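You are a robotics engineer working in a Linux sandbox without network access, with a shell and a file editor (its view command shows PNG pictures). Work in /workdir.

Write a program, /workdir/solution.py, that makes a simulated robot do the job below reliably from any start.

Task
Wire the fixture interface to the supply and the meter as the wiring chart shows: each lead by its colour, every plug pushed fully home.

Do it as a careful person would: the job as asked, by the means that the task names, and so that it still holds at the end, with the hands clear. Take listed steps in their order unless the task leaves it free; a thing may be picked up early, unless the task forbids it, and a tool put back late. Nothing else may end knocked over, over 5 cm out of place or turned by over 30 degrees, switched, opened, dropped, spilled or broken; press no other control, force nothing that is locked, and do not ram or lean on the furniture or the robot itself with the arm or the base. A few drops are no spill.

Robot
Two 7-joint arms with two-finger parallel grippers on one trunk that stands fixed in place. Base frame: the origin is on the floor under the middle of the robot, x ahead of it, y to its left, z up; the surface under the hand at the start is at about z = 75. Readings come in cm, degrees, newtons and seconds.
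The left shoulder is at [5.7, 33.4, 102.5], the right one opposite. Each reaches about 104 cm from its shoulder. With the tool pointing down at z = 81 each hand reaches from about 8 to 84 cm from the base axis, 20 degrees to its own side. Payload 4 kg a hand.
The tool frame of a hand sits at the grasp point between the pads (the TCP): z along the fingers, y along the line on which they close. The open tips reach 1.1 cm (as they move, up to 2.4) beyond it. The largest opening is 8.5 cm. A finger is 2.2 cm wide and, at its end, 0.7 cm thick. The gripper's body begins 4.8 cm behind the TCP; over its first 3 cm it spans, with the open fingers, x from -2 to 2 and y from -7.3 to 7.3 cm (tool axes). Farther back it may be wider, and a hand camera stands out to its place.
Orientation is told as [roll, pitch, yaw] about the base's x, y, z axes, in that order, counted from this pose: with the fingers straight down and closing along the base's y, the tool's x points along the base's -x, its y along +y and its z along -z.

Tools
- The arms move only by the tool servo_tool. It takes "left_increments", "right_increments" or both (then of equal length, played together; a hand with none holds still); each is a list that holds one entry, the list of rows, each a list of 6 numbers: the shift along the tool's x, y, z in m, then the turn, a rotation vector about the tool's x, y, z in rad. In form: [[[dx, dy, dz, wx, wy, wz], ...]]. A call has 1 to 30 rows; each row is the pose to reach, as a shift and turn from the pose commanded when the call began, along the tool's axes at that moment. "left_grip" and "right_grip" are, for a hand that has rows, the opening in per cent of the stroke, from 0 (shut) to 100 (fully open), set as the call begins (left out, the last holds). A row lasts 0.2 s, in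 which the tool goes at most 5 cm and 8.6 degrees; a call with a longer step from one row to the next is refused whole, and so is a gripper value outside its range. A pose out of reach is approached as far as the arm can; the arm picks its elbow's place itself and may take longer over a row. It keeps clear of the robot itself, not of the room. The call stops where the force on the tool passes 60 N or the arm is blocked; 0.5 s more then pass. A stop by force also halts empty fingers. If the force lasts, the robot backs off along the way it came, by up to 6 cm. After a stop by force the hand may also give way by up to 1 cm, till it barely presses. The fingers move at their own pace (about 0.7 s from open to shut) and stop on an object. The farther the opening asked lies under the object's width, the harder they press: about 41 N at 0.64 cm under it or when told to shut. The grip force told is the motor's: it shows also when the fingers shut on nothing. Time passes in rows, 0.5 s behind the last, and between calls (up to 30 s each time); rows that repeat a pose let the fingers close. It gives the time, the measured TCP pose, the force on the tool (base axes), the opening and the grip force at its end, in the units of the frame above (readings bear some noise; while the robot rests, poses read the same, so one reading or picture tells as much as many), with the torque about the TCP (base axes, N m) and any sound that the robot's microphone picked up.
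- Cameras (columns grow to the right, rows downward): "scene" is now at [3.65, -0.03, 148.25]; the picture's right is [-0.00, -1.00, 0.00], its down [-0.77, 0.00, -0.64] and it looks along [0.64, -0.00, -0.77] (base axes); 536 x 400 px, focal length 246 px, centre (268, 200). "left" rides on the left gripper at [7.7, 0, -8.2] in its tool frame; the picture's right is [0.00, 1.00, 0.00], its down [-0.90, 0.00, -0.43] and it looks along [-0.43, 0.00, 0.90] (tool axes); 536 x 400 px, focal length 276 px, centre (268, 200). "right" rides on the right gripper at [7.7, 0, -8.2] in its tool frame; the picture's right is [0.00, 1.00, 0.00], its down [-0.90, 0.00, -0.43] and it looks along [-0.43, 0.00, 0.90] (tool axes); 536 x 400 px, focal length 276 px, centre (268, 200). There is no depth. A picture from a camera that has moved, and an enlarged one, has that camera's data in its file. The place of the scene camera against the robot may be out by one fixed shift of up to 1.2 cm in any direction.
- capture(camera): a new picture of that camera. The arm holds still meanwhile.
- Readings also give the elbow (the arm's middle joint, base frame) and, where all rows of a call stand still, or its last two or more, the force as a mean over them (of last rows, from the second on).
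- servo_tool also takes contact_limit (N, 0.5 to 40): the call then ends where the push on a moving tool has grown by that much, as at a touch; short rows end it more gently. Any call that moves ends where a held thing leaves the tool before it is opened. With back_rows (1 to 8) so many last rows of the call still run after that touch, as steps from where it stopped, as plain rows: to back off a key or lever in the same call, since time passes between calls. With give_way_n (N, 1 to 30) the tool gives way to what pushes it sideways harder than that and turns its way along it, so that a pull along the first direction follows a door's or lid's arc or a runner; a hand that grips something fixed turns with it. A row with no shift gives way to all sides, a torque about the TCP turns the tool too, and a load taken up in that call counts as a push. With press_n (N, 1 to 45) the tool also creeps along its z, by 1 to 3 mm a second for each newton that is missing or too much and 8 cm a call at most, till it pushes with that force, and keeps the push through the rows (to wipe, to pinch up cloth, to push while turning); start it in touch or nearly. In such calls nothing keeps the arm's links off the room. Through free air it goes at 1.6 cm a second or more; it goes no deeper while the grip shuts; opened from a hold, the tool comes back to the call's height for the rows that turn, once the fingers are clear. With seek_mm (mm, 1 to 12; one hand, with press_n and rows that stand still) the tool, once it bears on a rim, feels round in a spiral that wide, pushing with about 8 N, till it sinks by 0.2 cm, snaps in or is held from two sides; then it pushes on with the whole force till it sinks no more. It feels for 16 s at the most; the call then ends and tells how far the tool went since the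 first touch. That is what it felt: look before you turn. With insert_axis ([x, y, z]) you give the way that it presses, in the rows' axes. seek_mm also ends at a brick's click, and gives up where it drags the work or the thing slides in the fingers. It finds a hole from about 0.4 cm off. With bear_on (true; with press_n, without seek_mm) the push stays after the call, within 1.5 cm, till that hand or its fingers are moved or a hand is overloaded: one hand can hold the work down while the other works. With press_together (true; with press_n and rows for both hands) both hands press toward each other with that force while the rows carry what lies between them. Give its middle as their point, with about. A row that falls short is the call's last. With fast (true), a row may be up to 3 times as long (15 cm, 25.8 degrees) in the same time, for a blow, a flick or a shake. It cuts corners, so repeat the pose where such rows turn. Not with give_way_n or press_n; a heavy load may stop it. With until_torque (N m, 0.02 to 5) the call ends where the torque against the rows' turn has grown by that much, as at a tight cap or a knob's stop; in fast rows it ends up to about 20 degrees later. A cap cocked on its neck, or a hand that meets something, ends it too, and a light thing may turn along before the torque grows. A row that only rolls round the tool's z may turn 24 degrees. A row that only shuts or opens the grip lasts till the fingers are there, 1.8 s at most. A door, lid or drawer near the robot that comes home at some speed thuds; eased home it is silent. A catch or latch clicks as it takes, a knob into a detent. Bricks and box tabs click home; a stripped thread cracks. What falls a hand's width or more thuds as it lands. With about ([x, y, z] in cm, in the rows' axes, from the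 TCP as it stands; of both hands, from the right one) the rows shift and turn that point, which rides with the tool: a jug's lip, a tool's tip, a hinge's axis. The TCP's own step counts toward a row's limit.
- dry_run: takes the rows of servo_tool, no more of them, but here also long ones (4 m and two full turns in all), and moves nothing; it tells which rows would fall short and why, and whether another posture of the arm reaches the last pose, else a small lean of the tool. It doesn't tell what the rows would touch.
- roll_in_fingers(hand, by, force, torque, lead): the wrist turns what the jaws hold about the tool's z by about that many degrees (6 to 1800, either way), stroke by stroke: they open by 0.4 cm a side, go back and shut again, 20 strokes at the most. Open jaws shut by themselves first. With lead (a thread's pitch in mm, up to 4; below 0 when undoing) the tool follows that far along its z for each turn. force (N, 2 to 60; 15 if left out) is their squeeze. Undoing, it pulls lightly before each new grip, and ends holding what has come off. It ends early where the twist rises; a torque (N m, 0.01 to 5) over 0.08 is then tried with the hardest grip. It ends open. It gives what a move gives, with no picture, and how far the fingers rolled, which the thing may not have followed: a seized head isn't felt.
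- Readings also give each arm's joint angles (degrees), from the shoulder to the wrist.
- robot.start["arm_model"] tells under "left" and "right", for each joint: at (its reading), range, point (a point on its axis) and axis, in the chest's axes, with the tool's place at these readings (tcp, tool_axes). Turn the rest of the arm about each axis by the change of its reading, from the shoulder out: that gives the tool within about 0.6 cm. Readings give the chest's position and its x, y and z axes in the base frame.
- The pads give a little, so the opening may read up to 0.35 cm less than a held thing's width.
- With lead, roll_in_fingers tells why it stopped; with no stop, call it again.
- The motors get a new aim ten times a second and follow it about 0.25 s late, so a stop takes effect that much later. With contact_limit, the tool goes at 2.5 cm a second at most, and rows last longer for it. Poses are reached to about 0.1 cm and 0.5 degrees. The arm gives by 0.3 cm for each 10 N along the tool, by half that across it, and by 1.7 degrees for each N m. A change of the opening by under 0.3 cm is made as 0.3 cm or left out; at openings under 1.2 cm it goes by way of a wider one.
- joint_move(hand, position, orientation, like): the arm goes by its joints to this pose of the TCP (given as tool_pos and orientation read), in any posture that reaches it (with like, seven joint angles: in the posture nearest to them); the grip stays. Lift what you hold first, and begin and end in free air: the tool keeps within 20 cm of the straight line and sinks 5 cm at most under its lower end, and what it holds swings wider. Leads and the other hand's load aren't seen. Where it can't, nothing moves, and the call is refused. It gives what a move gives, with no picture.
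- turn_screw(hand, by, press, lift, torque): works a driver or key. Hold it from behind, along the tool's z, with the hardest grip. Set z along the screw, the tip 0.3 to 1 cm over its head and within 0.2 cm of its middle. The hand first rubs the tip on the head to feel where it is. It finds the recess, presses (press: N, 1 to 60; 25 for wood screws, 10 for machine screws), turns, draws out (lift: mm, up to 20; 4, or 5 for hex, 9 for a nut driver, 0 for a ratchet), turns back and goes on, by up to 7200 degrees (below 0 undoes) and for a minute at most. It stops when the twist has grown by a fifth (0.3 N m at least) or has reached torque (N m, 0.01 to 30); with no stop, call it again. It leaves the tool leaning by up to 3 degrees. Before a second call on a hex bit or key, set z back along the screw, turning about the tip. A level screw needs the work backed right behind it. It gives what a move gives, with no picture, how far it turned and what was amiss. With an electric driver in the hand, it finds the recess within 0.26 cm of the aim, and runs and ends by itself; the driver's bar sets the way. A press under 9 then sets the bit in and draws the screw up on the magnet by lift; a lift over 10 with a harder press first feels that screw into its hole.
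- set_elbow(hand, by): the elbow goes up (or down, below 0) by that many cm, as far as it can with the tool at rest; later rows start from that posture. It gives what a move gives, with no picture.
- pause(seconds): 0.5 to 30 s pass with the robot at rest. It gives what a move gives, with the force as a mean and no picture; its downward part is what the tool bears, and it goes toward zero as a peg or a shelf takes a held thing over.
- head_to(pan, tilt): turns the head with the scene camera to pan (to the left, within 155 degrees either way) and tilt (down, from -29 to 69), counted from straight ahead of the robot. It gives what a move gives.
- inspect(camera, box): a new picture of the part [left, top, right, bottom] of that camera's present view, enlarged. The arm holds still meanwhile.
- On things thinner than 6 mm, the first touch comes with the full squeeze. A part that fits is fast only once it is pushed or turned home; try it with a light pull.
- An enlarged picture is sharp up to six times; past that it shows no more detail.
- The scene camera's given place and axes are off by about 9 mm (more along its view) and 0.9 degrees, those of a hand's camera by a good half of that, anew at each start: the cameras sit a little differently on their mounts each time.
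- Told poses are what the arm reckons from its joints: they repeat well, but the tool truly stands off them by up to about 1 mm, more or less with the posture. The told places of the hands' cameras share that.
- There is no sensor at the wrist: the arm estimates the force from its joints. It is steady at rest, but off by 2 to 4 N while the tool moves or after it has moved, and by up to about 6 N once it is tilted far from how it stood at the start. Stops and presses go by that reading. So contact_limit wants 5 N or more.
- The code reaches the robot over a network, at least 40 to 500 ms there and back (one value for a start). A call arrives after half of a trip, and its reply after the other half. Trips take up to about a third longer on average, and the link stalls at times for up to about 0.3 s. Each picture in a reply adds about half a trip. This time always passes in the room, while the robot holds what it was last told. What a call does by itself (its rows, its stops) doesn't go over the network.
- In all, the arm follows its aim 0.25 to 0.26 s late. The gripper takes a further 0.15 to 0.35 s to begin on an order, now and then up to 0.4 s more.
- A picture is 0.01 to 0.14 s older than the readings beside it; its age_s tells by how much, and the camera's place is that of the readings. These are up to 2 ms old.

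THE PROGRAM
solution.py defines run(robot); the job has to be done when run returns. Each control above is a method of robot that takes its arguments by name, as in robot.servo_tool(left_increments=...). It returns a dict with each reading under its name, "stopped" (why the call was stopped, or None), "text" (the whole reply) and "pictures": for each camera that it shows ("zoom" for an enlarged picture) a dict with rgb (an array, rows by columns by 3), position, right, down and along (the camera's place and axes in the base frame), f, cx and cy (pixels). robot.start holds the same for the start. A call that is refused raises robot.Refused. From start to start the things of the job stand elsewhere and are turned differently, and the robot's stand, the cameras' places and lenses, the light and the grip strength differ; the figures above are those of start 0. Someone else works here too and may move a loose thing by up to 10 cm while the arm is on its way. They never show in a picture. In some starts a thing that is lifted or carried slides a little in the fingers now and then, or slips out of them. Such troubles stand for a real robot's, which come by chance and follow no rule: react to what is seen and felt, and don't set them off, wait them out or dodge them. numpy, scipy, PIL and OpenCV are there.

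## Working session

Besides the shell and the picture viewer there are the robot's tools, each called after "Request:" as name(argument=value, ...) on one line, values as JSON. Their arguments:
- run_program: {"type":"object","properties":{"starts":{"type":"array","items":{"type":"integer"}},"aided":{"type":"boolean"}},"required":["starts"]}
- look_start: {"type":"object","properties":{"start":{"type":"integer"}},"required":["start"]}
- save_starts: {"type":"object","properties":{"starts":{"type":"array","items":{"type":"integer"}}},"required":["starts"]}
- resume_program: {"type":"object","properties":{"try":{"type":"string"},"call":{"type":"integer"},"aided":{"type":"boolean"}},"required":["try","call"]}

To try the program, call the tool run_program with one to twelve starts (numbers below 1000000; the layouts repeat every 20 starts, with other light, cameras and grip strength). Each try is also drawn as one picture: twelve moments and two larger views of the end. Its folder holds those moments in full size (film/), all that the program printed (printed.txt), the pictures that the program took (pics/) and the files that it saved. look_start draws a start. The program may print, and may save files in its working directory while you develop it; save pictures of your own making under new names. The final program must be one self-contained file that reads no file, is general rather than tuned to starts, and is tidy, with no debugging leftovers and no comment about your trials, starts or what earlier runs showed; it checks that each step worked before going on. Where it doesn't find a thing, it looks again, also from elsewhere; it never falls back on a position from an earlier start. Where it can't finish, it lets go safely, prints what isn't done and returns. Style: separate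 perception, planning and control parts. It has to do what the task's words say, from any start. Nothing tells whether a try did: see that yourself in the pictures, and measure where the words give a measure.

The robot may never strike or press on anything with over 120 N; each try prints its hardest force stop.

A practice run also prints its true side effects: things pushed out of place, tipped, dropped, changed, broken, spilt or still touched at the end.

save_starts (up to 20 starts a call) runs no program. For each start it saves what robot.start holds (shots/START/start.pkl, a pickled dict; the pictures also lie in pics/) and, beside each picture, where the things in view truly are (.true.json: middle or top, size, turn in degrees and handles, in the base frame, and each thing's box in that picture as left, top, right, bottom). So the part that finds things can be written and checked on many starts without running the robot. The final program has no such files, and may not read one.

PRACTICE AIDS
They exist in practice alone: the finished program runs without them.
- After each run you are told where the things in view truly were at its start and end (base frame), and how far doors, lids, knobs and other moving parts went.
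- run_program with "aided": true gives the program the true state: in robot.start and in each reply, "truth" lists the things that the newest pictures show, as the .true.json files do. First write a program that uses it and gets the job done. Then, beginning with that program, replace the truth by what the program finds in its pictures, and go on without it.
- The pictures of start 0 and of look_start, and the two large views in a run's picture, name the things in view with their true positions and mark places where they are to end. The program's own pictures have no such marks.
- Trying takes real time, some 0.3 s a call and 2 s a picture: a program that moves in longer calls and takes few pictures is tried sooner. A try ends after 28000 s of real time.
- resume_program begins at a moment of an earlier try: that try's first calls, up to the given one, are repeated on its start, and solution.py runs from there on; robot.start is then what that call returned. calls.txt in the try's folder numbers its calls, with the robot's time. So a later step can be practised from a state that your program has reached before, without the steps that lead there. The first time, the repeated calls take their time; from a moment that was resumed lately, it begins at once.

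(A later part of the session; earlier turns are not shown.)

```bash
cd /workdir && cat parts/p00_head.py parts/p10_geometry.py && cat tmp/ed.py tmp/lib.py dev/build.sh
```

```text
"""Wires the fixture interface to the supply and the meter as the wiring chart shows."""

from contextlib import suppress
from copy import copy
from dataclasses import dataclass
from itertools import permutations, product

import cv2
import numpy as np
from scipy import ndimage
from scipy.optimize import least_squares, linear_sum_assignment
from scipy.spatial.distance import cdist
from scipy.spatial.transform import Rotation
from scipy.special import erf

UP = np.array([0.0, 0.0, 1.0])

# Sockets and boxes (all lengths in cm)
SOCKET_COUNTS = {"interface": 10, "supply": 4, "meter": 4}
INSTRUMENT_SIDES = {"supply": 1, "meter": -1}
SOCKET_PITCH = 3.4
HOLE_RADIUS, BRASS_RADIUS, COLLAR_RADIUS = 0.21, 0.47, 0.83
BOX_HEIGHT = 4.8
BENCH_GUESS = 75.0
CHART_BEHIND, CHART_LEAN, DOT_RADIUS = 9.0, 15.0, 0.6

# How far a camera may sit off on its mount (cm, rad), and a joint off its zero (rad)
FAULT_SPREAD = np.r_[np.full(3, 0.6), np.full(3, 0.012), np.full(7, 0.0015)]
RING_NOISE = 0.025

# Plugs and leads
BODY_LENGTH, BODY_WIDTH, BODY_ROUNDING = 2.75, 1.3, 0.2
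PIN_LENGTH, BOOT_LENGTH = 1.4, 0.85
HANGING_LENGTH, CORD_BEND = 27.7, 2.0
PIN_RADIUS, BOOT_RADII = 0.17, (0.43, 0.3)
TIP = np.array([0.0, 0.0, BODY_LENGTH / 2 + PIN_LENGTH])
HUES = {"red": (2, 10), "orange": (26, 10), "yellow": (52, 13), "green": (139, 28), "blue": (219, 18),
        "purple": (267, 20)}
COLOURS = (*HUES, "black", "white")

# How far a guess of a plug's pose may be off: shifts (cm) and turns (degrees) in the plug's axes
LYING_SPREAD = np.array([0.05, 2.0, 2.0, 30.0, 2.0, 2.0])
PROPPED_SPREAD = np.array([0.6, 2.0, 2.0, 30.0, 15.0, 15.0])
SEATED_SPREAD = np.array([0.06, 0.06, 1.0, 2.0, 2.0, 10.0])
HANGING_SPREAD = np.array([3.0, 3.0, 1.5, 6.0, 6.0, 30.0])
HELD_SPREAD = np.array([1.0, 0.08, 1.0, 1.0, 10.0, 4.0])
EDGE_NOISE, VIEW_DISAGREEMENT = 0.05, 0.04
SURE = 0.55

# How far a plug may be seen to stand out (cm) and still be home, or still have its pin in the hole
HOME, IN_HOLE = 0.32, 1.05

# The robot
PLAIN_POSTURE = (-15.0, 12.0, -15.0, 85.0, 2.0, 85.0)
UPPER_ARM, FOREARM, WRIST_TO_TOOL = 42.1, 31.4, 31.0
SHOULDER_TO_WRIST, LAST_JOINT_END = UPPER_ARM + FOREARM, 175.0
STROKE, PAD_HALF_WIDTH, PAD_TIP = 8.5, 1.1, 2.4
USUAL_SLANT, USUAL_HOLD = 38.0, np.array([-0.05, 0.0, 2.1])
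PICK_OPENING, CATCH_OPENING, RELEASE_OPENING = 2.6, 3.9, 2.3
PUSH, ARM_STIFFNESS = 24.0, 25.0
ROCKING = [(0, 0)] * 2 + [(0, -2), (0, -4), (2, -2.5), (2.5, 0), (2, 2.5), (0, 4), (-2, 2.5), (-2.5, 0), (-2, -2.5),
                          (0, -6), (0, 0), (0, 6), (0, 0)]
ROW_CM, ROW_DEGREES, ROWS_PER_CALL = 4.2, 7.5, 30


class Setback(Exception):
    """A step didn't work; the job may still be taken up again from what the senses tell."""


class Snagged(Exception):
    """A hand is caught in a cord; to move on would drag the boxes about."""


# ============================================================================
# Geometry
# ============================================================================

def unit(v):
    v = np.asarray(v, float)
    return v / np.linalg.norm(v, axis=-1, keepdims=True)


def level(azimuth):
    """The level unit vector with this azimuth (degrees from the base's x)."""
    a = np.radians(azimuth)
    return np.array([np.cos(a), np.sin(a), 0.0])


def azimuth_of(v):
    return float(np.degrees(np.arctan2(v[1], v[0])))


def wrap(degrees):
    return (degrees + 180.0) % 360.0 - 180.0


def ramp(value, none, full):
    return np.clip((value - none) / (full - none), 0.0, 1.0)


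def axes_from(z, x):
    """Axes (as columns) with this z, and their x as near to the given one as may be."""
    z = unit(z)
    x = unit(np.asarray(x, float) - z * (z @ x))
    return np.column_stack([x, np.cross(z, x), z])


@dataclass
class Pose:
    at: np.ndarray
    axes: np.ndarray

    def shifted(self, shift):
        return Pose(self.at + shift, self.axes)

    def to_base(self, points):
        return self.at + np.asarray(points, float) @ self.axes.T

    def to_tool(self, points):
        return (np.asarray(points, float) - self.at) @ self.axes

    def carrying(self, other):
        """The pose in the base frame of something that has the pose `other` in this frame."""
        return Pose(self.to_base(other.at), self.axes @ other.axes)

    def seeing(self, other):
        """The pose in this frame of something that has the pose `other` in the base frame."""
        return Pose(self.to_tool(other.at), self.axes.T @ other.axes)

    def nudged(self, change):
        """Shifted by three numbers (cm) and turned by three more (rad), all in its own axes."""
        return self.carrying(Pose(np.asarray(change[:3], float), Rotation.from_rotvec(change[3:]).as_matrix()))

    def gap(self, other):
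        """Distance (cm) and angle (degrees) to another pose."""
        return (float(np.linalg.norm(other.at - self.at)),
                float(np.degrees(Rotation.from_matrix(self.axes.T @ other.axes).magnitude())))


def stance(at, azimuth, lean=0.0, roll=0.0):
    """A tool pose with the camera toward `azimuth`, the hand leaning that way by `lean`, rolled about that line."""
    return Pose(np.asarray(at, float),
                Rotation.from_euler("ZXY", [azimuth, roll, lean], degrees=True).as_matrix() * [1, -1, -1])


def stance_angles(pose):
    """Azimuth, lean and roll of a tool pose."""
    return Rotation.from_matrix(pose.axes * [1, -1, -1]).as_euler("ZXY", degrees=True)[[0, 2, 1]]


def plane_grid(centre, half, step, first=(1, 0, 0), second=(0, 1, 0)):
    """Points of a rectangle, `step` apart, as an array of rows and columns."""
    a, b = (np.arange(-round(h / step), round(h / step) + 1) * step for h in half)
    return (np.asarray(centre, float) + a[:, None, None] * np.asarray(first, float)
            + b[None, :, None] * np.asarray(second, float))


ORIGIN = Pose(np.zeros(3), np.eye(3))


class Linkage:
    """The joints of an arm."""

    def __init__(self, start, name):
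        model = start["arm_model"][name]
        chest = Pose(np.array(start["chest position"], float), np.array(start["chest axes"], float).T)
        self.angles, self.points = np.array(model["at"], float), chest.to_base(model["point"])
        self.axes = unit(np.array(model["axis"], float) @ chest.axes.T)
        self.tool = chest.carrying(Pose(np.array(model["tcp"], float), np.array(model["tool_axes"], float).T))

    def links(self, angles):
        """How each link, from the chest to the hand, is carried away from where the model has it."""
        links = [ORIGIN]
        for point, axis, change in zip(self.points, self.axes, np.radians(angles - self.angles)):
            turn = Rotation.from_rotvec(axis * change).as_matrix()
            links.append(links[-1].carrying(Pose(point - turn @ point, turn)))
        return links

    def tool_at(self, angles):
        return self.links(angles)[-1].carrying(self.tool)

    def twists(self, angles):
        """For each joint, the shift and turn (as for Pose.nudged at the origin) that a radian of it gives the hand."""
        return np.array([np.r_[np.cross(link.to_base(point), link.axes @ axis), link.axes @ axis]
                         for link, point, axis in zip(self.links(angles), self.points, self.axes)])


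class View:
    """A picture and its pinhole camera.

    `faults` put the told camera right: a shift and a turn on its mount, then the zero errors of the seven joints
    that carry it, whose `twists` are those of the moment of the picture. `changed` may tell for each pixel (0 to 1)
    whether it differs from an earlier picture.
    """

    def __init__(self, picture, faults=np.zeros(13), twists=np.zeros((7, 6))):
        self.rgb = np.asarray(picture["rgb"], np.float32)
        told = Rotation.from_matrix(np.column_stack([picture[k] for k in ("right", "down", "along")]))
        self.told, self.twists = Pose(np.asarray(picture["position"], float), told.as_matrix()), twists
        self.f = float(picture["f"])
        self.centre = np.array([picture["cx"], picture["cy"]], float) - 0.5
        self.size, self.changed = np.array(self.rgb.shape[1::-1]), None
        self.correct(faults)

    def correct(self, faults):
        pose = ORIGIN.nudged(faults[6:] @ self.twists).carrying(self.told).nudged(faults[:6])
        self.at, self.axes = pose.at, pose.axes
        return self

    def project(self, points):
        d = (np.asarray(points, float) - self.at) @ self.axes
        return self.centre + self.f * d[..., :2] / np.maximum(d[..., 2:], 1e-3)

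    def ray(self, pixels):
        flat = (np.asarray(pixels, float) - self.centre) / self.f
        return unit(np.concatenate([flat, np.ones(flat.shape[:-1] + (1,))], -1) @ self.axes.T)

    def on_plane(self, pixels, point, normal=UP):
        d = self.ray(pixels)
        return self.at + d * ((np.asarray(point) - self.at) @ normal / (d @ normal))[..., None]

    def shows(self, points):
        pixels = self.project(points)
        return np.all((pixels >= 0) & (pixels <= self.size - 1), axis=-1)

    def sample(self, points, image=None):
        """The picture's values at a grid of points; zero where it doesn't show them."""
        pixels = np.clip(self.project(points), -1e4, 1e4).astype(np.float32)
        return cv2.remap(self.rgb if image is None else image, pixels[..., 0], pixels[..., 1],
                         cv2.INTER_LINEAR, borderMode=cv2.BORDER_CONSTANT)

    def pixel_size(self, point):
        return float(np.linalg.norm(np.asarray(point) - self.at)) / self.f


def sub(p,old,new):
    p='/workdir/parts/'+p if '/' not in p else p
    s=open(p).read(); assert s.count(old)==1,(p,old,s.count(old)); open(p,'w').write(s.replace(old,new))
def between(p,a,b,new):
    p='/workdir/parts/'+p if '/' not in p else p
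    s=open(p).read(); i=s.index(a); j=s.index(b,i) if b else len(s); open(p,'w').write(s[:i]+new+s[j:])
H,G,S,P,C,PL,CT,J='p00_head.py p10_geometry.py p20_sockets.py p30_plugs.py p40_chart.py p50_planning.py p60_control.py p70_job.py'.split()
import sys,pickle,time,glob,json,os
for f in sorted(glob.glob('/workdir/parts/p*.py')): exec(open(f).read())
np.set_printoptions(suppress=True,precision=2,linewidth=200)
def load(f):
    f=f[:-4] if f[-4]=='.' else f
    d=pickle.load(open(f+'.pkl','rb'))
    if 'rgb' not in d['pic']: d['pic']['rgb']=cv2.imread(f+'.png')[...,::-1]
    return d
def draw(view,plug,hiding=(),centre=None,half=3.5,size=300,text=''):
    c=view.project(plug.at if centre is None else centre); r=half/view.pixel_size(plug.at); k=size/(2*r)
    M=np.array([[k,0,size/2-k*c[0]],[0,k,size/2-k*c[1]]]); im=cv2.warpAffine(view.rgb,M,(size,size),flags=cv2.INTER_CUBIC).clip(0,255).astype(np.uint8)[...,::-1].copy()
    p,n,parts=outline(plug,view,hiding)
    for u in view.project(p): cv2.circle(im,tuple(int(round(x*16)) for x in M@np.r_[u,1]),20,(255,0,255) ,-1,cv2.LINE_AA,4)
    cv2.rectangle(im,(0,0),(size,14),(0,0,0),-1); cv2.putText(im,text,(1,11),0,0.4,(0,255,255),1); return im
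def sheet(ims,cols,out='/workdir/tmp/a.png'):
    ims=ims+[ims[0]*0]*(-len(ims)%cols); cv2.imwrite(out,np.vstack([np.hstack(ims[i:i+cols]) for i in range(0,len(ims),cols)]))
def tool_of(read,h): return Pose(np.array(read[h+'_tool_pos']),Rotation.from_euler('xyz',read[h+'_orientation'],degrees=True).as_matrix()*[-1,1,-1])
def start_of(run): return pickle.load(open(f"/workdir/shots/{int(run.split('start')[1].split('/')[0])%20}/start.pkl",'rb'))
def view_of(d,faults,links):
    c=d['camera']; return View(d['pic'],faults[c],*(() if c=='scene' else (links[c].twists(np.array(d['read'][c+'_joint angles'])),)))
def calib(run):
    st=start_of(run); links={h:Linkage(st,h) for h in('left','right')}
    mounts,rr=pickle.load(open(run+'/survey.pk','rb')); rows={k:Row(m,h,c) for k,m,h,c in rr}
    if len(mounts['left'])==13: return rows,mounts,links
    F={c:np.r_[m,np.zeros(7)] for c,m in mounts.items()}; sight=[]
    for f in sorted(glob.glob(run+'/0[0-2]*__*.pkl'))[1:]:
        d=load(f); v=view_of(d,F,links); i,p=match_sockets(v,all_sockets(rows),1.0)
        if len(i)>=8: sight.append((d['camera'],v,i,p))
    t=time.time(); rows,F,miss=adjust(rows,F,sight); print(run,'adjust %.1fs miss %.3f'%(time.time()-t,miss),[(r.middle,round(float(r.heading),2)) for r in rows.values()])
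    return rows,F,links
def true_tool(d,h,F,links): return ORIGIN.nudged(F[h][6:]@links[h].twists(np.array(d['read'][h+'_joint angles']))).carrying(tool_of(d['read'],h))
def angle_between(a,b): return float(np.degrees(np.arccos(np.clip(unit(a)@unit(b),-1,1))))
#!/bin/bash
# usage: build.sh [overlay files...]
cd /workdir; cat parts/p*.py "$@" > solution.py; python -m py_compile solution.py && wc -l solution.py
```

```bash
cd /workdir && cat parts/p70_job.py
```

```text
# ============================================================================
# The job
# ============================================================================

def find_boxes(machine):
    """The socket rows as the scene camera shows them."""
    for (pan, tilt), radius in product(((0, 50), (0, 58), (20, 50), (-20, 50)), (22, 16)):
        machine.turn_head(pan, tilt)
        for ahead, across in ((0, 0), (0, 14), (0, -14), (-14, 0), (14, 0)):
            point = level(pan) * (58 + ahead) + level(pan + 90) * across + UP * (BENCH_GUESS + BOX_HEIGHT)
            rows = find_rows(find_rings(machine.look("scene", point, radius), point, (30, 36), 0.08))
            if rows:
                return rows
    raise Setback("the sockets of the interface, the supply and the meter weren't found")


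def survey(machine):
    """Measures the socket rows with all cameras, which also tells the faults of the cameras and the arms."""
    machine.allow_for({camera: np.zeros_like(faults) for camera, faults in machine.faults.items()})
    for hand in machine.hands.values():
        machine.unwind(hand, waiting_stance(hand, 230))
        machine.move({hand: waiting_stance(hand, 230)}, slack=6)
    rows = find_boxes(machine)
    view = machine.look("scene", Bench(rows).middle, 16)
    sightings = [("scene", view, *match_sockets(view, all_sockets(rows), 1.0))]
    for hand in machine.hands.values():
        slack = 3.2
        for azimuth, lean, across in ((200, -5, 0), (185, 34, -7), (195, 28, 7), (275, -30, 4), (390, -18, 6),
                                      (450, 10, 2), (450, 30, 9)):
            bench = Bench(rows)
            point = bench.middle + bench.interface.left * hand.side * across - bench.interface.back
            machine.move({hand: machine.viewing(hand, point, hand.side * azimuth, lean, 28)}, slack=10)
            view = machine.capture(hand.name)
            indices, pixels = match_sockets(view, all_sockets(rows), slack)
            if len(indices) >= 8:
                sightings.append((hand.name, view, indices, pixels))
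                rows, faults, miss = adjust(rows, machine.faults, sightings)
                machine.allow_for(faults)
                slack = 1.6
        machine.move({hand: waiting_stance(hand, 450)}, slack=6)
        machine.move({hand: waiting_stance(hand, 270)}, slack=6)
        if sum(camera == hand.name for camera, *_ in sightings) < 4 or miss > RING_NOISE:
            raise Setback(f"the {hand.name} camera's views of the sockets don't agree")
    return Bench(rows)


def read_wiring(machine, bench):
    """The leads that the chart asks for; notes where the chart stands."""
    frame = chart_frame(bench.rows)
    for nearer, radius, across in product((0, -5, 5), (17, 14, 20), (0, 6, -6)):
        tried = frame.nudged([0, across, nearer, 0, 0, 0])
        reading = read_chart(machine.look("scene", tried.at, radius), tried)
        if reading:
            leads, bench.chart = reading
            return leads
    raise Setback("the wiring chart couldn't be read")


class Patching:
    """Puts in one lead. The hand on its side (near) serves the instrument, the other (far) the interface."""

    def __init__(self, machine, bench, lead, done):
        self.machine, self.bench, self.lead, self.colour = machine, bench, lead, lead.colour
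        self.side = INSTRUMENT_SIDES[lead.instrument]
        self.near, self.far = (machine.left, machine.right)[::self.side]
        self.hands = (self.far, self.near)
        self.boxes = {self.near: lead.instrument, self.far: "interface"}
        self.free = {box: [k for k in range(SOCKET_COUNTS[box]) if all(other.sockets.get(box) != k for other in done)]
                     for box in lead.sockets}
        self.place = bench.hanging_place(self.side)
        self.tried_plugs, self.seats, self.attempt, self.setbacks, self.plugged_in = [], {}, 0, 0, False

    def other(self, hand):
        return self.far if hand is self.near else self.near

    def holders(self):
        return [hand for hand in self.hands if hand.hold]

    def socket(self, hand):
        return self.bench.rows[self.boxes[hand]].sockets()[self.lead.sockets[self.boxes[hand]]]

    def azimuth(self, hand):
        """The side from which a hand comes to its socket: the instrument's end, or the interface's front."""
        return self.bench.rows[self.boxes[hand]].heading + (self.side * 90 if hand is self.near else 180)

    def run(self, attempts=18):
        """Goes on from whatever the hands hold, after much trouble from the bench again; tells whether it worked."""
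        for self.attempt in range(attempts):
            try:
                if self.attempt % 5 == 4:
                    self.lay_down()
                self.advance()
            except Setback as setback:
                print(f"{self.colour} lead: {setback}")
                self.setbacks += 1
                self.regroup()
            if self.plugged_in:
                return True
        self.give_up()
        return False

    def advance(self):
        """Takes the lead as far as its sockets, or till a plug is let go because it lies badly in the fingers."""
        if not self.holders():
            self.pick_up()
        if len(self.holders()) == 1:
            self.catch(self.other(*self.holders()))
        for hand in (self.near, self.far):
            if not (15 < slant_of(hand.hold) < 65 and self.measure_hold(hand)
                    and ready_for_socket(self.bench, hand.hold, self.socket(hand), self.azimuth(hand))):
                return self.let_hang(hand)
        return self.plug_in()

    # --- from the bench into the near hand

    def waiting_stance(self, hand):
        """Where an empty hand is out of the other's way."""
        if hand is self.far:
            return waiting_stance(hand, 200, 25)
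        return waiting_stance(hand, 270, max(38, abs(self.place[1]) + 19) if self.far.hold else 38)

    def stand_by(self, hands):
        """Takes empty hands up and aside; they turn far only there, upright."""
        goals = {hand: self.waiting_stance(hand) for hand in hands if not hand.is_at(self.waiting_stance(hand))}
        unturned = {hand: stance(goal.at, stance_angles(hand.pose)[0]) for hand, goal in goals.items()
                    if hand.side * hand.numbers(hand.pose)[3] > 330}
        if unturned:
            self.machine.move(goals | unturned, slack=4)
        if goals:
            self.machine.move(goals, slack=4)
        for hand in hands:
            if hand.flipped:
                self.machine.unwind(hand, self.waiting_stance(hand))

    def search(self):
        """The lead's plugs on the bench, each with a penalty for being hard to take or having failed before."""
        machine, bench, found = self.machine, self.bench, []
        scene = [("scene", 30, 6, 20), ("scene", 0, -10, 16), ("scene", 30, 20, 13), ("scene", 30, -6, 13),
                 ("scene", 42, 6, 16)]
        own = [(self.near.name, across, back, 25) for across, back in ((30, -5), (30, 15), (42, 5), (5, -8))]
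        for camera, across, back, radius in scene + own:
            point = bench.beside(self.side, across, back)
            if len(found) >= (2 if camera == "scene" or self.tried_plugs else 1):
                break
            if camera != "scene":
                machine.move({self.near: machine.viewing(self.near, point, self.side * 270, -15, 36)},
                             openings={self.near: STROKE}, slack=10)
            view = machine.look(camera, point, radius)
            for seen in find_lying(view, self.colour, bench.height):
                at = seen.pose.at
                if seen.quality > SURE and bench.open_to(view, at) \
                        and all(np.linalg.norm(at - plug.at) > 1.2 for plug, _ in found):
                    tries = sum(np.linalg.norm(at - tried) < 1 for tried in self.tried_plugs)
                    found.append((seen.pose, 25 * crowding(view, self.colour, seen.pose) + 4 * tries
                                  + 5 * ramp(seen.quality, SURE + 0.2, SURE)))
        if not found:
            raise Setback("it isn't to be seen on the bench")
        return found

    def pick_up(self):
        machine, hand, height = self.machine, self.near, self.bench.height
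        self.stand_by(self.hands)
        options = ranked_picks(self.bench, hand, self.search())

        def over(rise):
            return hand.within_reach(pick.tool(plug, height).shifted(UP * rise), 1.0)

        for plug, pick in options[:25]:
            if machine.reaches(hand, [over(18), over(0)]):
                break
        else:
            raise Setback("its plugs can't be reached")
        self.tried_plugs.append(plug.at)
        machine.move({hand: over(18)}, openings={hand: PICK_OPENING}, slack=3)
        for rise in (9, 2.5):
            machine.move({hand: over(rise)})
            seen = find_resting(machine.look(hand.name, plug.at, 4), self.colour, plug, height, hand.fingers())
            if seen.quality < SURE:
                raise Setback("the plug isn't where it was seen")
            if seen.pose.axes[:, 2] @ plug.axes[:, 2] < 0:
                pick.turn = 180 - pick.turn
            plug = seen.pose
        machine.travel({hand: over(0)}, pace=0.2, contact_limit=12)
        machine.grip(hand, plug)
        machine.move({hand: over(8)}, pace=0.5, slack=3)

    # --- a hanging plug into the free hand

    def catch_azimuth(self, hand):
        return self.side * (450 if hand is self.near else 195)

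    def catching(self, hand, plug):
        """The far hand has the interface under its camera, so it may lean less."""
        return catching(hand, plug, self.catch_azimuth(hand), 65 if hand is self.near else 52)

    def dangling_stance(self, hand, choice=0):
        """Where a hand holds the lead up: the near one turned in one of three ways, the far one leaning to reach."""
        azimuth, lean = ((378, 450, 330)[choice % 3], 0) if hand is self.near else (220, 22)
        return hand.within_reach(dangling(hand.hold, self.place, self.side * azimuth, lean))

    def hoist(self, hand, goal):
        """Lifts the lead till its other plug is clear of everything, and only then carries it."""
        if not hand.is_at(goal):
            azimuth, lean, _ = stance_angles(hand.pose)
            across, back = self.bench.place_of(hand.pose.at)
            top = np.r_[hand.pose.at[:2], self.place[2] + HANGING_LENGTH - 3 + 6 * (abs(across) < 18 and back > -6)]
            self.machine.move({hand: hand.within_reach(stance(top, azimuth, max(lean, -15)))}, pace=0.6, slack=4)
            if hand.flipped:
                self.machine.unwind(hand, waiting_stance(hand, 360))
            self.machine.move({hand: goal}, pace=0.7, slack=2)

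    def let_hang(self, hand):
        """A hand lets go of its plug near where it will hang from the other."""
        machine, holder = self.machine, self.other(hand)
        machine.move(self.meeting(-4 if hand is self.near else 4), pace=0.7, slack=2.5)
        machine.move({hand: backed_off(placing(hand.hold.at, self.place, self.catch_azimuth(hand), 45), 3, 4)},
                     pace=0.6, slack=3)
        machine.move({holder: self.dangling_stance(holder)}, pace=0.6, slack=2)
        machine.let_go([hand], CATCH_OPENING)
        machine.move({hand: backed_off(hand.pose, 7)}, pace=0.4, slack=4)

    def viewpoints(self, hand):
        """Cameras to watch a hanging plug with, each with a turn and a lean for the hand that is to take it."""
        ways = [("scene", 0, 15), (hand.name, 0, 8), (hand.name, -20, 22)] if hand is self.near \
            else [(hand.name, 15, 25), (hand.name, 0, 10), (hand.name, 25, 35)]
        return ways[self.setbacks % 3:] + ways[:self.setbacks % 3]

    def watch_hanging(self, hand, held, place):
        """Watches a place while the other hand lowers the lead to `held`, and till its plug is at rest.

        Gives the last view and the plug's pose.
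        """
        machine, holder = self.machine, self.other(hand)
        for camera, turn, lean in self.viewpoints(hand):
            tool = machine.viewing(hand, place, self.catch_azimuth(hand) + self.side * turn, lean, 28)
            if hand.pose.gap(tool)[0] > 25 or hand.pose.gap(tool)[1] > 90:
                machine.move({hand: backed_off(tool, 8, 3)}, openings={hand: CATCH_OPENING}, slack=6)
            machine.move({hand: tool, holder: holder.within_reach(held.shifted(UP * 7))},
                         openings={hand: CATCH_OPENING}, slack=10)
            before = machine.look(camera, place, 9)
            machine.move({holder: held}, pace=0.5, slack=2)
            places, misses = [], 0
            while misses < 4 and len(places) < 24:
                machine.wait(0.5 + 0.25 * (len(places) % 2))
                view = machine.look(camera, place, 9)
                seen = find_hanging(view, before, self.colour, place)
                if seen.quality < SURE + 0.05:
                    misses += 1
                    continue
                places.append(seen.pose.at)
                if len(places) >= 3 and np.ptp(view.project(places[-3:]), axis=0).max() \
                        * view.pixel_size(seen.pose.at) < 0.15:
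                    return view, seen.pose
        raise Setback("the other plug isn't seen to hang at rest")

    def present(self, hand):
        """The other hand holds the lead up, shifts and turns it till its plug hangs handily for this one."""
        holder, choice = self.other(hand), self.attempt // 3
        goal = self.dangling_stance(holder, choice)
        place = hanging_point(goal.carrying(holder.hold))
        for _ in range(4):
            self.hoist(holder, goal)
            view, plug = self.watch_hanging(hand, goal, place)
            if np.linalg.norm(plug.at - place) > 5:
                goal = holder.within_reach(goal.shifted(place - plug.at))
            elif holder is self.near and abs(slant_of(self.catching(hand, plug).seeing(plug)) - USUAL_SLANT) > 9:
                choice += 1
                goal = self.dangling_stance(holder, choice)
            else:
                break
        return view, plug

    def catch(self, hand):
        machine = self.machine
        above, plug = self.present(hand)
        points = plug.at + np.outer(np.linspace(-2.4, 2.4, 7), unit(plug.at - above.at))
        for up in (0, 5):
            machine.move({hand: backed_off(self.catching(hand, plug), 7, up)}, slack=2)
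            seen = fit_hanging([above, machine.look(hand.name, plug.at, 5)], self.colour, points, hand.fingers())
            if seen.quality > SURE:
                break
        else:
            raise Setback("the hanging plug isn't where it was seen")
        ready = backed_off(self.catching(hand, seen.pose), 7)
        if not hand.is_at(ready, 2):
            machine.move({hand: ready}, pace=0.6, slack=2)
        machine.move({hand: self.catching(hand, seen.pose)}, pace=0.4)
        machine.grip(hand, seen.pose)
        machine.move({hand: hand.pose.shifted(UP * 5)}, pace=0.4, slack=3)

    # --- both plugs into their sockets

    def meeting(self, near_above):
        """Poses that hold both plugs side by side over the open bench, the near one this much above the other."""
        row, middle = self.bench.interface, self.place + UP * 11
        middle[1] = np.clip(middle[1], -27, 27)
        apart = (row.back + row.left * self.side) * 3.5 + UP * near_above / 2
        return {hand: holding(hand.hold, self.azimuth(hand), point)
                for hand, point in ((self.near, middle + apart), (self.far, middle - apart))}

    def measure_hold(self, shown):
        """A hand shows its plug from the side to the other's camera; tells whether it was seen how the plug lies."""
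        machine, looker = self.machine, self.other(shown)
        for drop in (3.6, 7.0, 1.6):
            machine.move(self.meeting(-drop if shown is self.near else drop), pace=0.7, slack=2.5)
            views = [machine.look(hand.name, shown.plug.at, 3.8) for hand in (looker, shown)]
            seen = find_held(views, self.colour, shown.pose, shown.width, shown.hold)
            if seen.quality > SURE + 0.05:
                shown.hold = shown.pose.seeing(seen.pose)
                return True
        return False

    def over_sockets(self, up, out):
        return {hand: backed_off(holding(hand.hold, self.azimuth(hand), self.socket(hand), TIP), out, up)
                for hand in self.hands}

    def come_over_sockets(self):
        """Brings the pins right over their sockets, having looked whether the boxes still stand where they stood."""
        machine, rows = self.machine, self.bench.rows
        machine.move(self.over_sockets(14, 3), pace=0.7, slack=2)
        for hand, box in self.boxes.items():
            rows[box] = track_row(machine.capture(hand.name), rows, box, self.free[box])
        if not all(hand.is_at(goal) for hand, goal in self.over_sockets(14, 3).items()):
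            machine.move(self.over_sockets(14, 3), pace=0.7, slack=2)
        machine.move(self.over_sockets(1.6, 3), pace=0.6, slack=2, contact_limit=20)
        for up in (1.0, 0.6):
            machine.move(self.over_sockets(up, 0), pace=0.3, contact_limit=20)

    def see_protrusion(self, hand):
        """How far the plug stands out of the hand's socket, as its camera shows; None if it shows no plug there."""
        socket = self.socket(hand)
        seen = find_seated(self.machine.look(hand.name, socket + UP * 2, 4), self.colour, socket,
                           self.azimuth(hand), hand.fingers())
        return protrusion(seen.pose, socket) if seen.quality > SURE - 0.1 else None

    def grip_standing(self, hand, standing_out):
        """Takes the plug that stands in the hand's socket."""
        plug = Pose(self.socket(hand) + UP * (BODY_LENGTH / 2 + standing_out),
                    axes_from(-UP, level(self.azimuth(hand))))
        self.machine.move({hand: placing(USUAL_HOLD, plug.at, self.azimuth(hand), USUAL_SLANT)}, pace=0.3,
                          contact_limit=12)
        self.machine.grip(hand, plug)

    def push_home(self, hand):
        """Pushes the held plug home; one that sticks part way in is rocked."""
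        if self.machine.press_down(hand):
            return
        standing_out = self.see_protrusion(hand)
        if standing_out is None or standing_out > IN_HOLE:
            raise Setback("the pin didn't find its socket")
        if standing_out > HOME / 2 and not self.machine.rock_down(hand, self.socket(hand)):
            raise Setback("the plug doesn't go home")

    def withdraw(self, hands, out, up):
        """Takes empty hands this far from their plugs. A cord caught on a finger is given slack and rolled off."""
        machine = self.machine
        for roll, limit in ((45, 7), (80, 9), (-45, 11), (-80, 13), (0, 15)):
            goals = {hand: Pose(backed_off(self.seats[hand], out, up).at, hand.pose.axes) for hand in hands}
            stopped = machine.travel(goals, pace=0.5, contact_limit=limit)["stopped"]
            if not stopped:
                return
            for hand in [hand for hand in hands if hand.name in stopped]:
                slack = backed_off(self.seats[hand], 3.5, 1.5)
                cord_side = np.sign(slack.to_tool(self.socket(self.other(hand)))[1])
                for axes in (hand.pose.axes, slack.nudged([0, 0, 0, 0, 0, -cord_side * np.radians(roll)]).axes):
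                    machine.travel({hand: Pose(slack.at, axes)}, pace=0.5, contact_limit=15)
        raise Snagged(f"a hand is caught in a cord at the {self.colour} lead")

    def leave(self, hands):
        self.seats |= {hand: hand.pose for hand in hands}
        self.machine.let_go(hands, RELEASE_OPENING)
        self.withdraw(hands, 5, 1.5)

    def plug_in(self):
        self.come_over_sockets()
        for hand in self.hands:
            self.push_home(hand)
        self.plugged_in = True
        self.leave(self.hands)
        for hand in self.hands:
            standing_out = self.see_protrusion(hand)
            if standing_out is not None and standing_out > HOME:
                self.grip_standing(hand, standing_out)
                self.machine.rock_down(hand, self.socket(hand))
                self.leave([hand])
        self.withdraw(self.hands, 8, 17)

    # --- after trouble

    def regroup(self):
        """Gets the hands up and clear as far as they will go, with whatever they still hold."""
        machine, height, holders = self.machine, self.bench.height, self.holders()
        empty = [hand for hand in self.hands if hand not in holders]
        if holders and min(hand.pose.at[2] for hand in holders) < height + 18:
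            with suppress(Setback):
                for rise, pace in ((3, 0.15), (11, 0.6)):
                    machine.travel({hand: hand.pose.shifted(UP * rise) for hand in holders}, pace)
        for hand in empty:
            with suppress(Setback):
                machine.set_fingers({hand: max(hand.width, PICK_OPENING)})
                if hand.pose.at[2] < height + 30:
                    machine.travel({hand: backed_off(hand.pose, 6 * (hand.pose.at[2] > height + 6), 2)}, pace=0.4)
                    machine.travel({hand: hand.pose.shifted(UP * max(4, height + 25 - hand.pose.at[2]))}, pace=1.0)
        for hand in empty:
            with suppress(Setback):
                self.stand_by([hand])
            machine.unwind(hand, self.waiting_stance(hand))
        for hand in holders if empty else ():
            if hand.flipped or hand.elbow_drop()[1] > 45:
                with suppress(Setback):
                    machine.travel({hand: hand.pose.shifted(UP * max(0, height + 36 - hand.pose.at[2]))}, pace=0.6)
                machine.unwind(hand, waiting_stance(hand, 360))

    def free_spot(self):
        """Where beside the boxes a plug can be laid, pin inward, so that it is easy to take."""
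        bench = self.bench
        view = self.machine.look("scene", bench.beside(self.side, 27, 4), 18)
        spots = [Pose(bench.beside(self.side, across, back), axes_from(-self.side * bench.interface.left, UP))
                 .shifted(UP * BODY_WIDTH / 2) for across in (23, 26) for back in np.arange(-5, 16, 1.5)]
        picks = ranked_picks(bench, self.near, [(spot, 25 * crowding(view, self.colour, spot)) for spot in spots])
        return picks[0][0] if picks else spots[4]

    def lay_down(self):
        """The near hand takes the lead, if it is held at all, and lays it out on the bench."""
        machine, hand = self.machine, self.near
        if self.far.hold:
            if not hand.hold:
                self.catch(hand)
            self.let_hang(self.far)
        if not hand.hold:
            return
        self.stand_by([self.far])
        self.hoist(hand, self.dangling_stance(hand))
        spot = self.free_spot()
        azimuth, outward = azimuth_of(spot.axes[:, 2] * slant_of(hand.hold)), -spot.axes[:, 2]
        first, low = spot.at + outward * 16, laying(hand.hold, spot.at - UP * BODY_WIDTH / 2, azimuth)
        machine.move({hand: dangling(hand.hold, first + UP * 10, azimuth)}, pace=0.7, slack=2)
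        machine.wait(3)
        machine.move({hand: dangling(hand.hold, first + UP * 1.5, azimuth)}, pace=0.4, slack=2)
        machine.move({hand: low.shifted(UP * 14 + outward * 2)}, pace=0.4, slack=3)
        machine.move({hand: low.shifted(UP * 2)}, pace=0.4, slack=2, contact_limit=20)
        machine.travel({hand: low}, pace=0.2, contact_limit=12)
        machine.let_go([hand], PICK_OPENING)
        machine.move({hand: hand.pose.shifted(UP * 22)}, pace=0.6, slack=6)

    def give_up(self):
        """Leaves the lead on the bench, and the hands empty and aside."""
        for _ in range(3):
            with suppress(Setback):
                self.lay_down()
            self.regroup()
        for hand in self.holders():
            with suppress(Setback):
                low = placing(USUAL_HOLD, self.place - UP * 6, self.catch_azimuth(hand), 40)
                self.machine.travel({hand: low}, pace=0.4, contact_limit=12)
            with suppress(Setback):
                self.machine.let_go([hand], PICK_OPENING)
            self.regroup()


def park(machine):
    for hand in machine.hands.values():
        with suppress(Setback):
            machine.move({hand: waiting_stance(hand, hand.side * hand.numbers(hand.pose)[3])}, slack=10)
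        if hand.flipped:
            machine.unwind(hand, waiting_stance(hand, 270))


def look_again(machine, colour, socket, heading):
    """Whether a hand's camera, from one side or another, shows a plug home in a socket."""
    hand = machine.left if socket[1] > 0 else machine.right
    for azimuth in (230, 290, 190):
        with suppress(Setback):
            machine.move({hand: machine.viewing(hand, socket, hand.side * azimuth, 15, 36)}, slack=10)
            if shows_home(machine.look(hand.name, socket + UP * 2, 4), colour, socket, heading):
                return True
    return False


def not_home(machine, bench, leads):
    """The leads of which no camera shows both plugs home in their sockets."""
    views = {box: machine.look("scene", row.middle + UP, 0.6 * row.half_length + 5) for box, row in bench.rows.items()}
    failed = []
    for lead, (box, row) in product(leads, bench.rows.items()):
        if box in lead.sockets and lead not in failed:
            plug = lead.colour, row.sockets()[lead.sockets[box]], row.heading
            if not shows_home(views[box], *plug):
                if not look_again(machine, *plug):
                    failed.append(lead)
                park(machine)
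    return failed


def prepare(machine, attempts=3):
    """The bench and the leads that the chart asks for, or None."""
    for _ in range(attempts):
        try:
            bench = survey(machine)
            return bench, working_order(read_wiring(machine, bench))
        except Setback as setback:
            print(f"survey: {setback}")
    return None


def run(robot):
    machine = Machine(robot)
    prepared = prepare(machine)
    if not prepared:
        print("Not done: no lead is put in.")
        return
    (bench, leads), done = prepared, []
    try:
        for lead in leads:
            if Patching(machine, bench, lead, done).run():
                done.append(lead)
        park(machine)
        for lead in not_home(machine, bench, done):
            done.remove(lead)
    except Snagged as trouble:
        print(f"Stopped: {trouble}.")
    missing = [lead.colour for lead in leads if lead not in done]
    print(f"Not done: {', '.join(missing)}." if missing else "All leads are in and home.")
```

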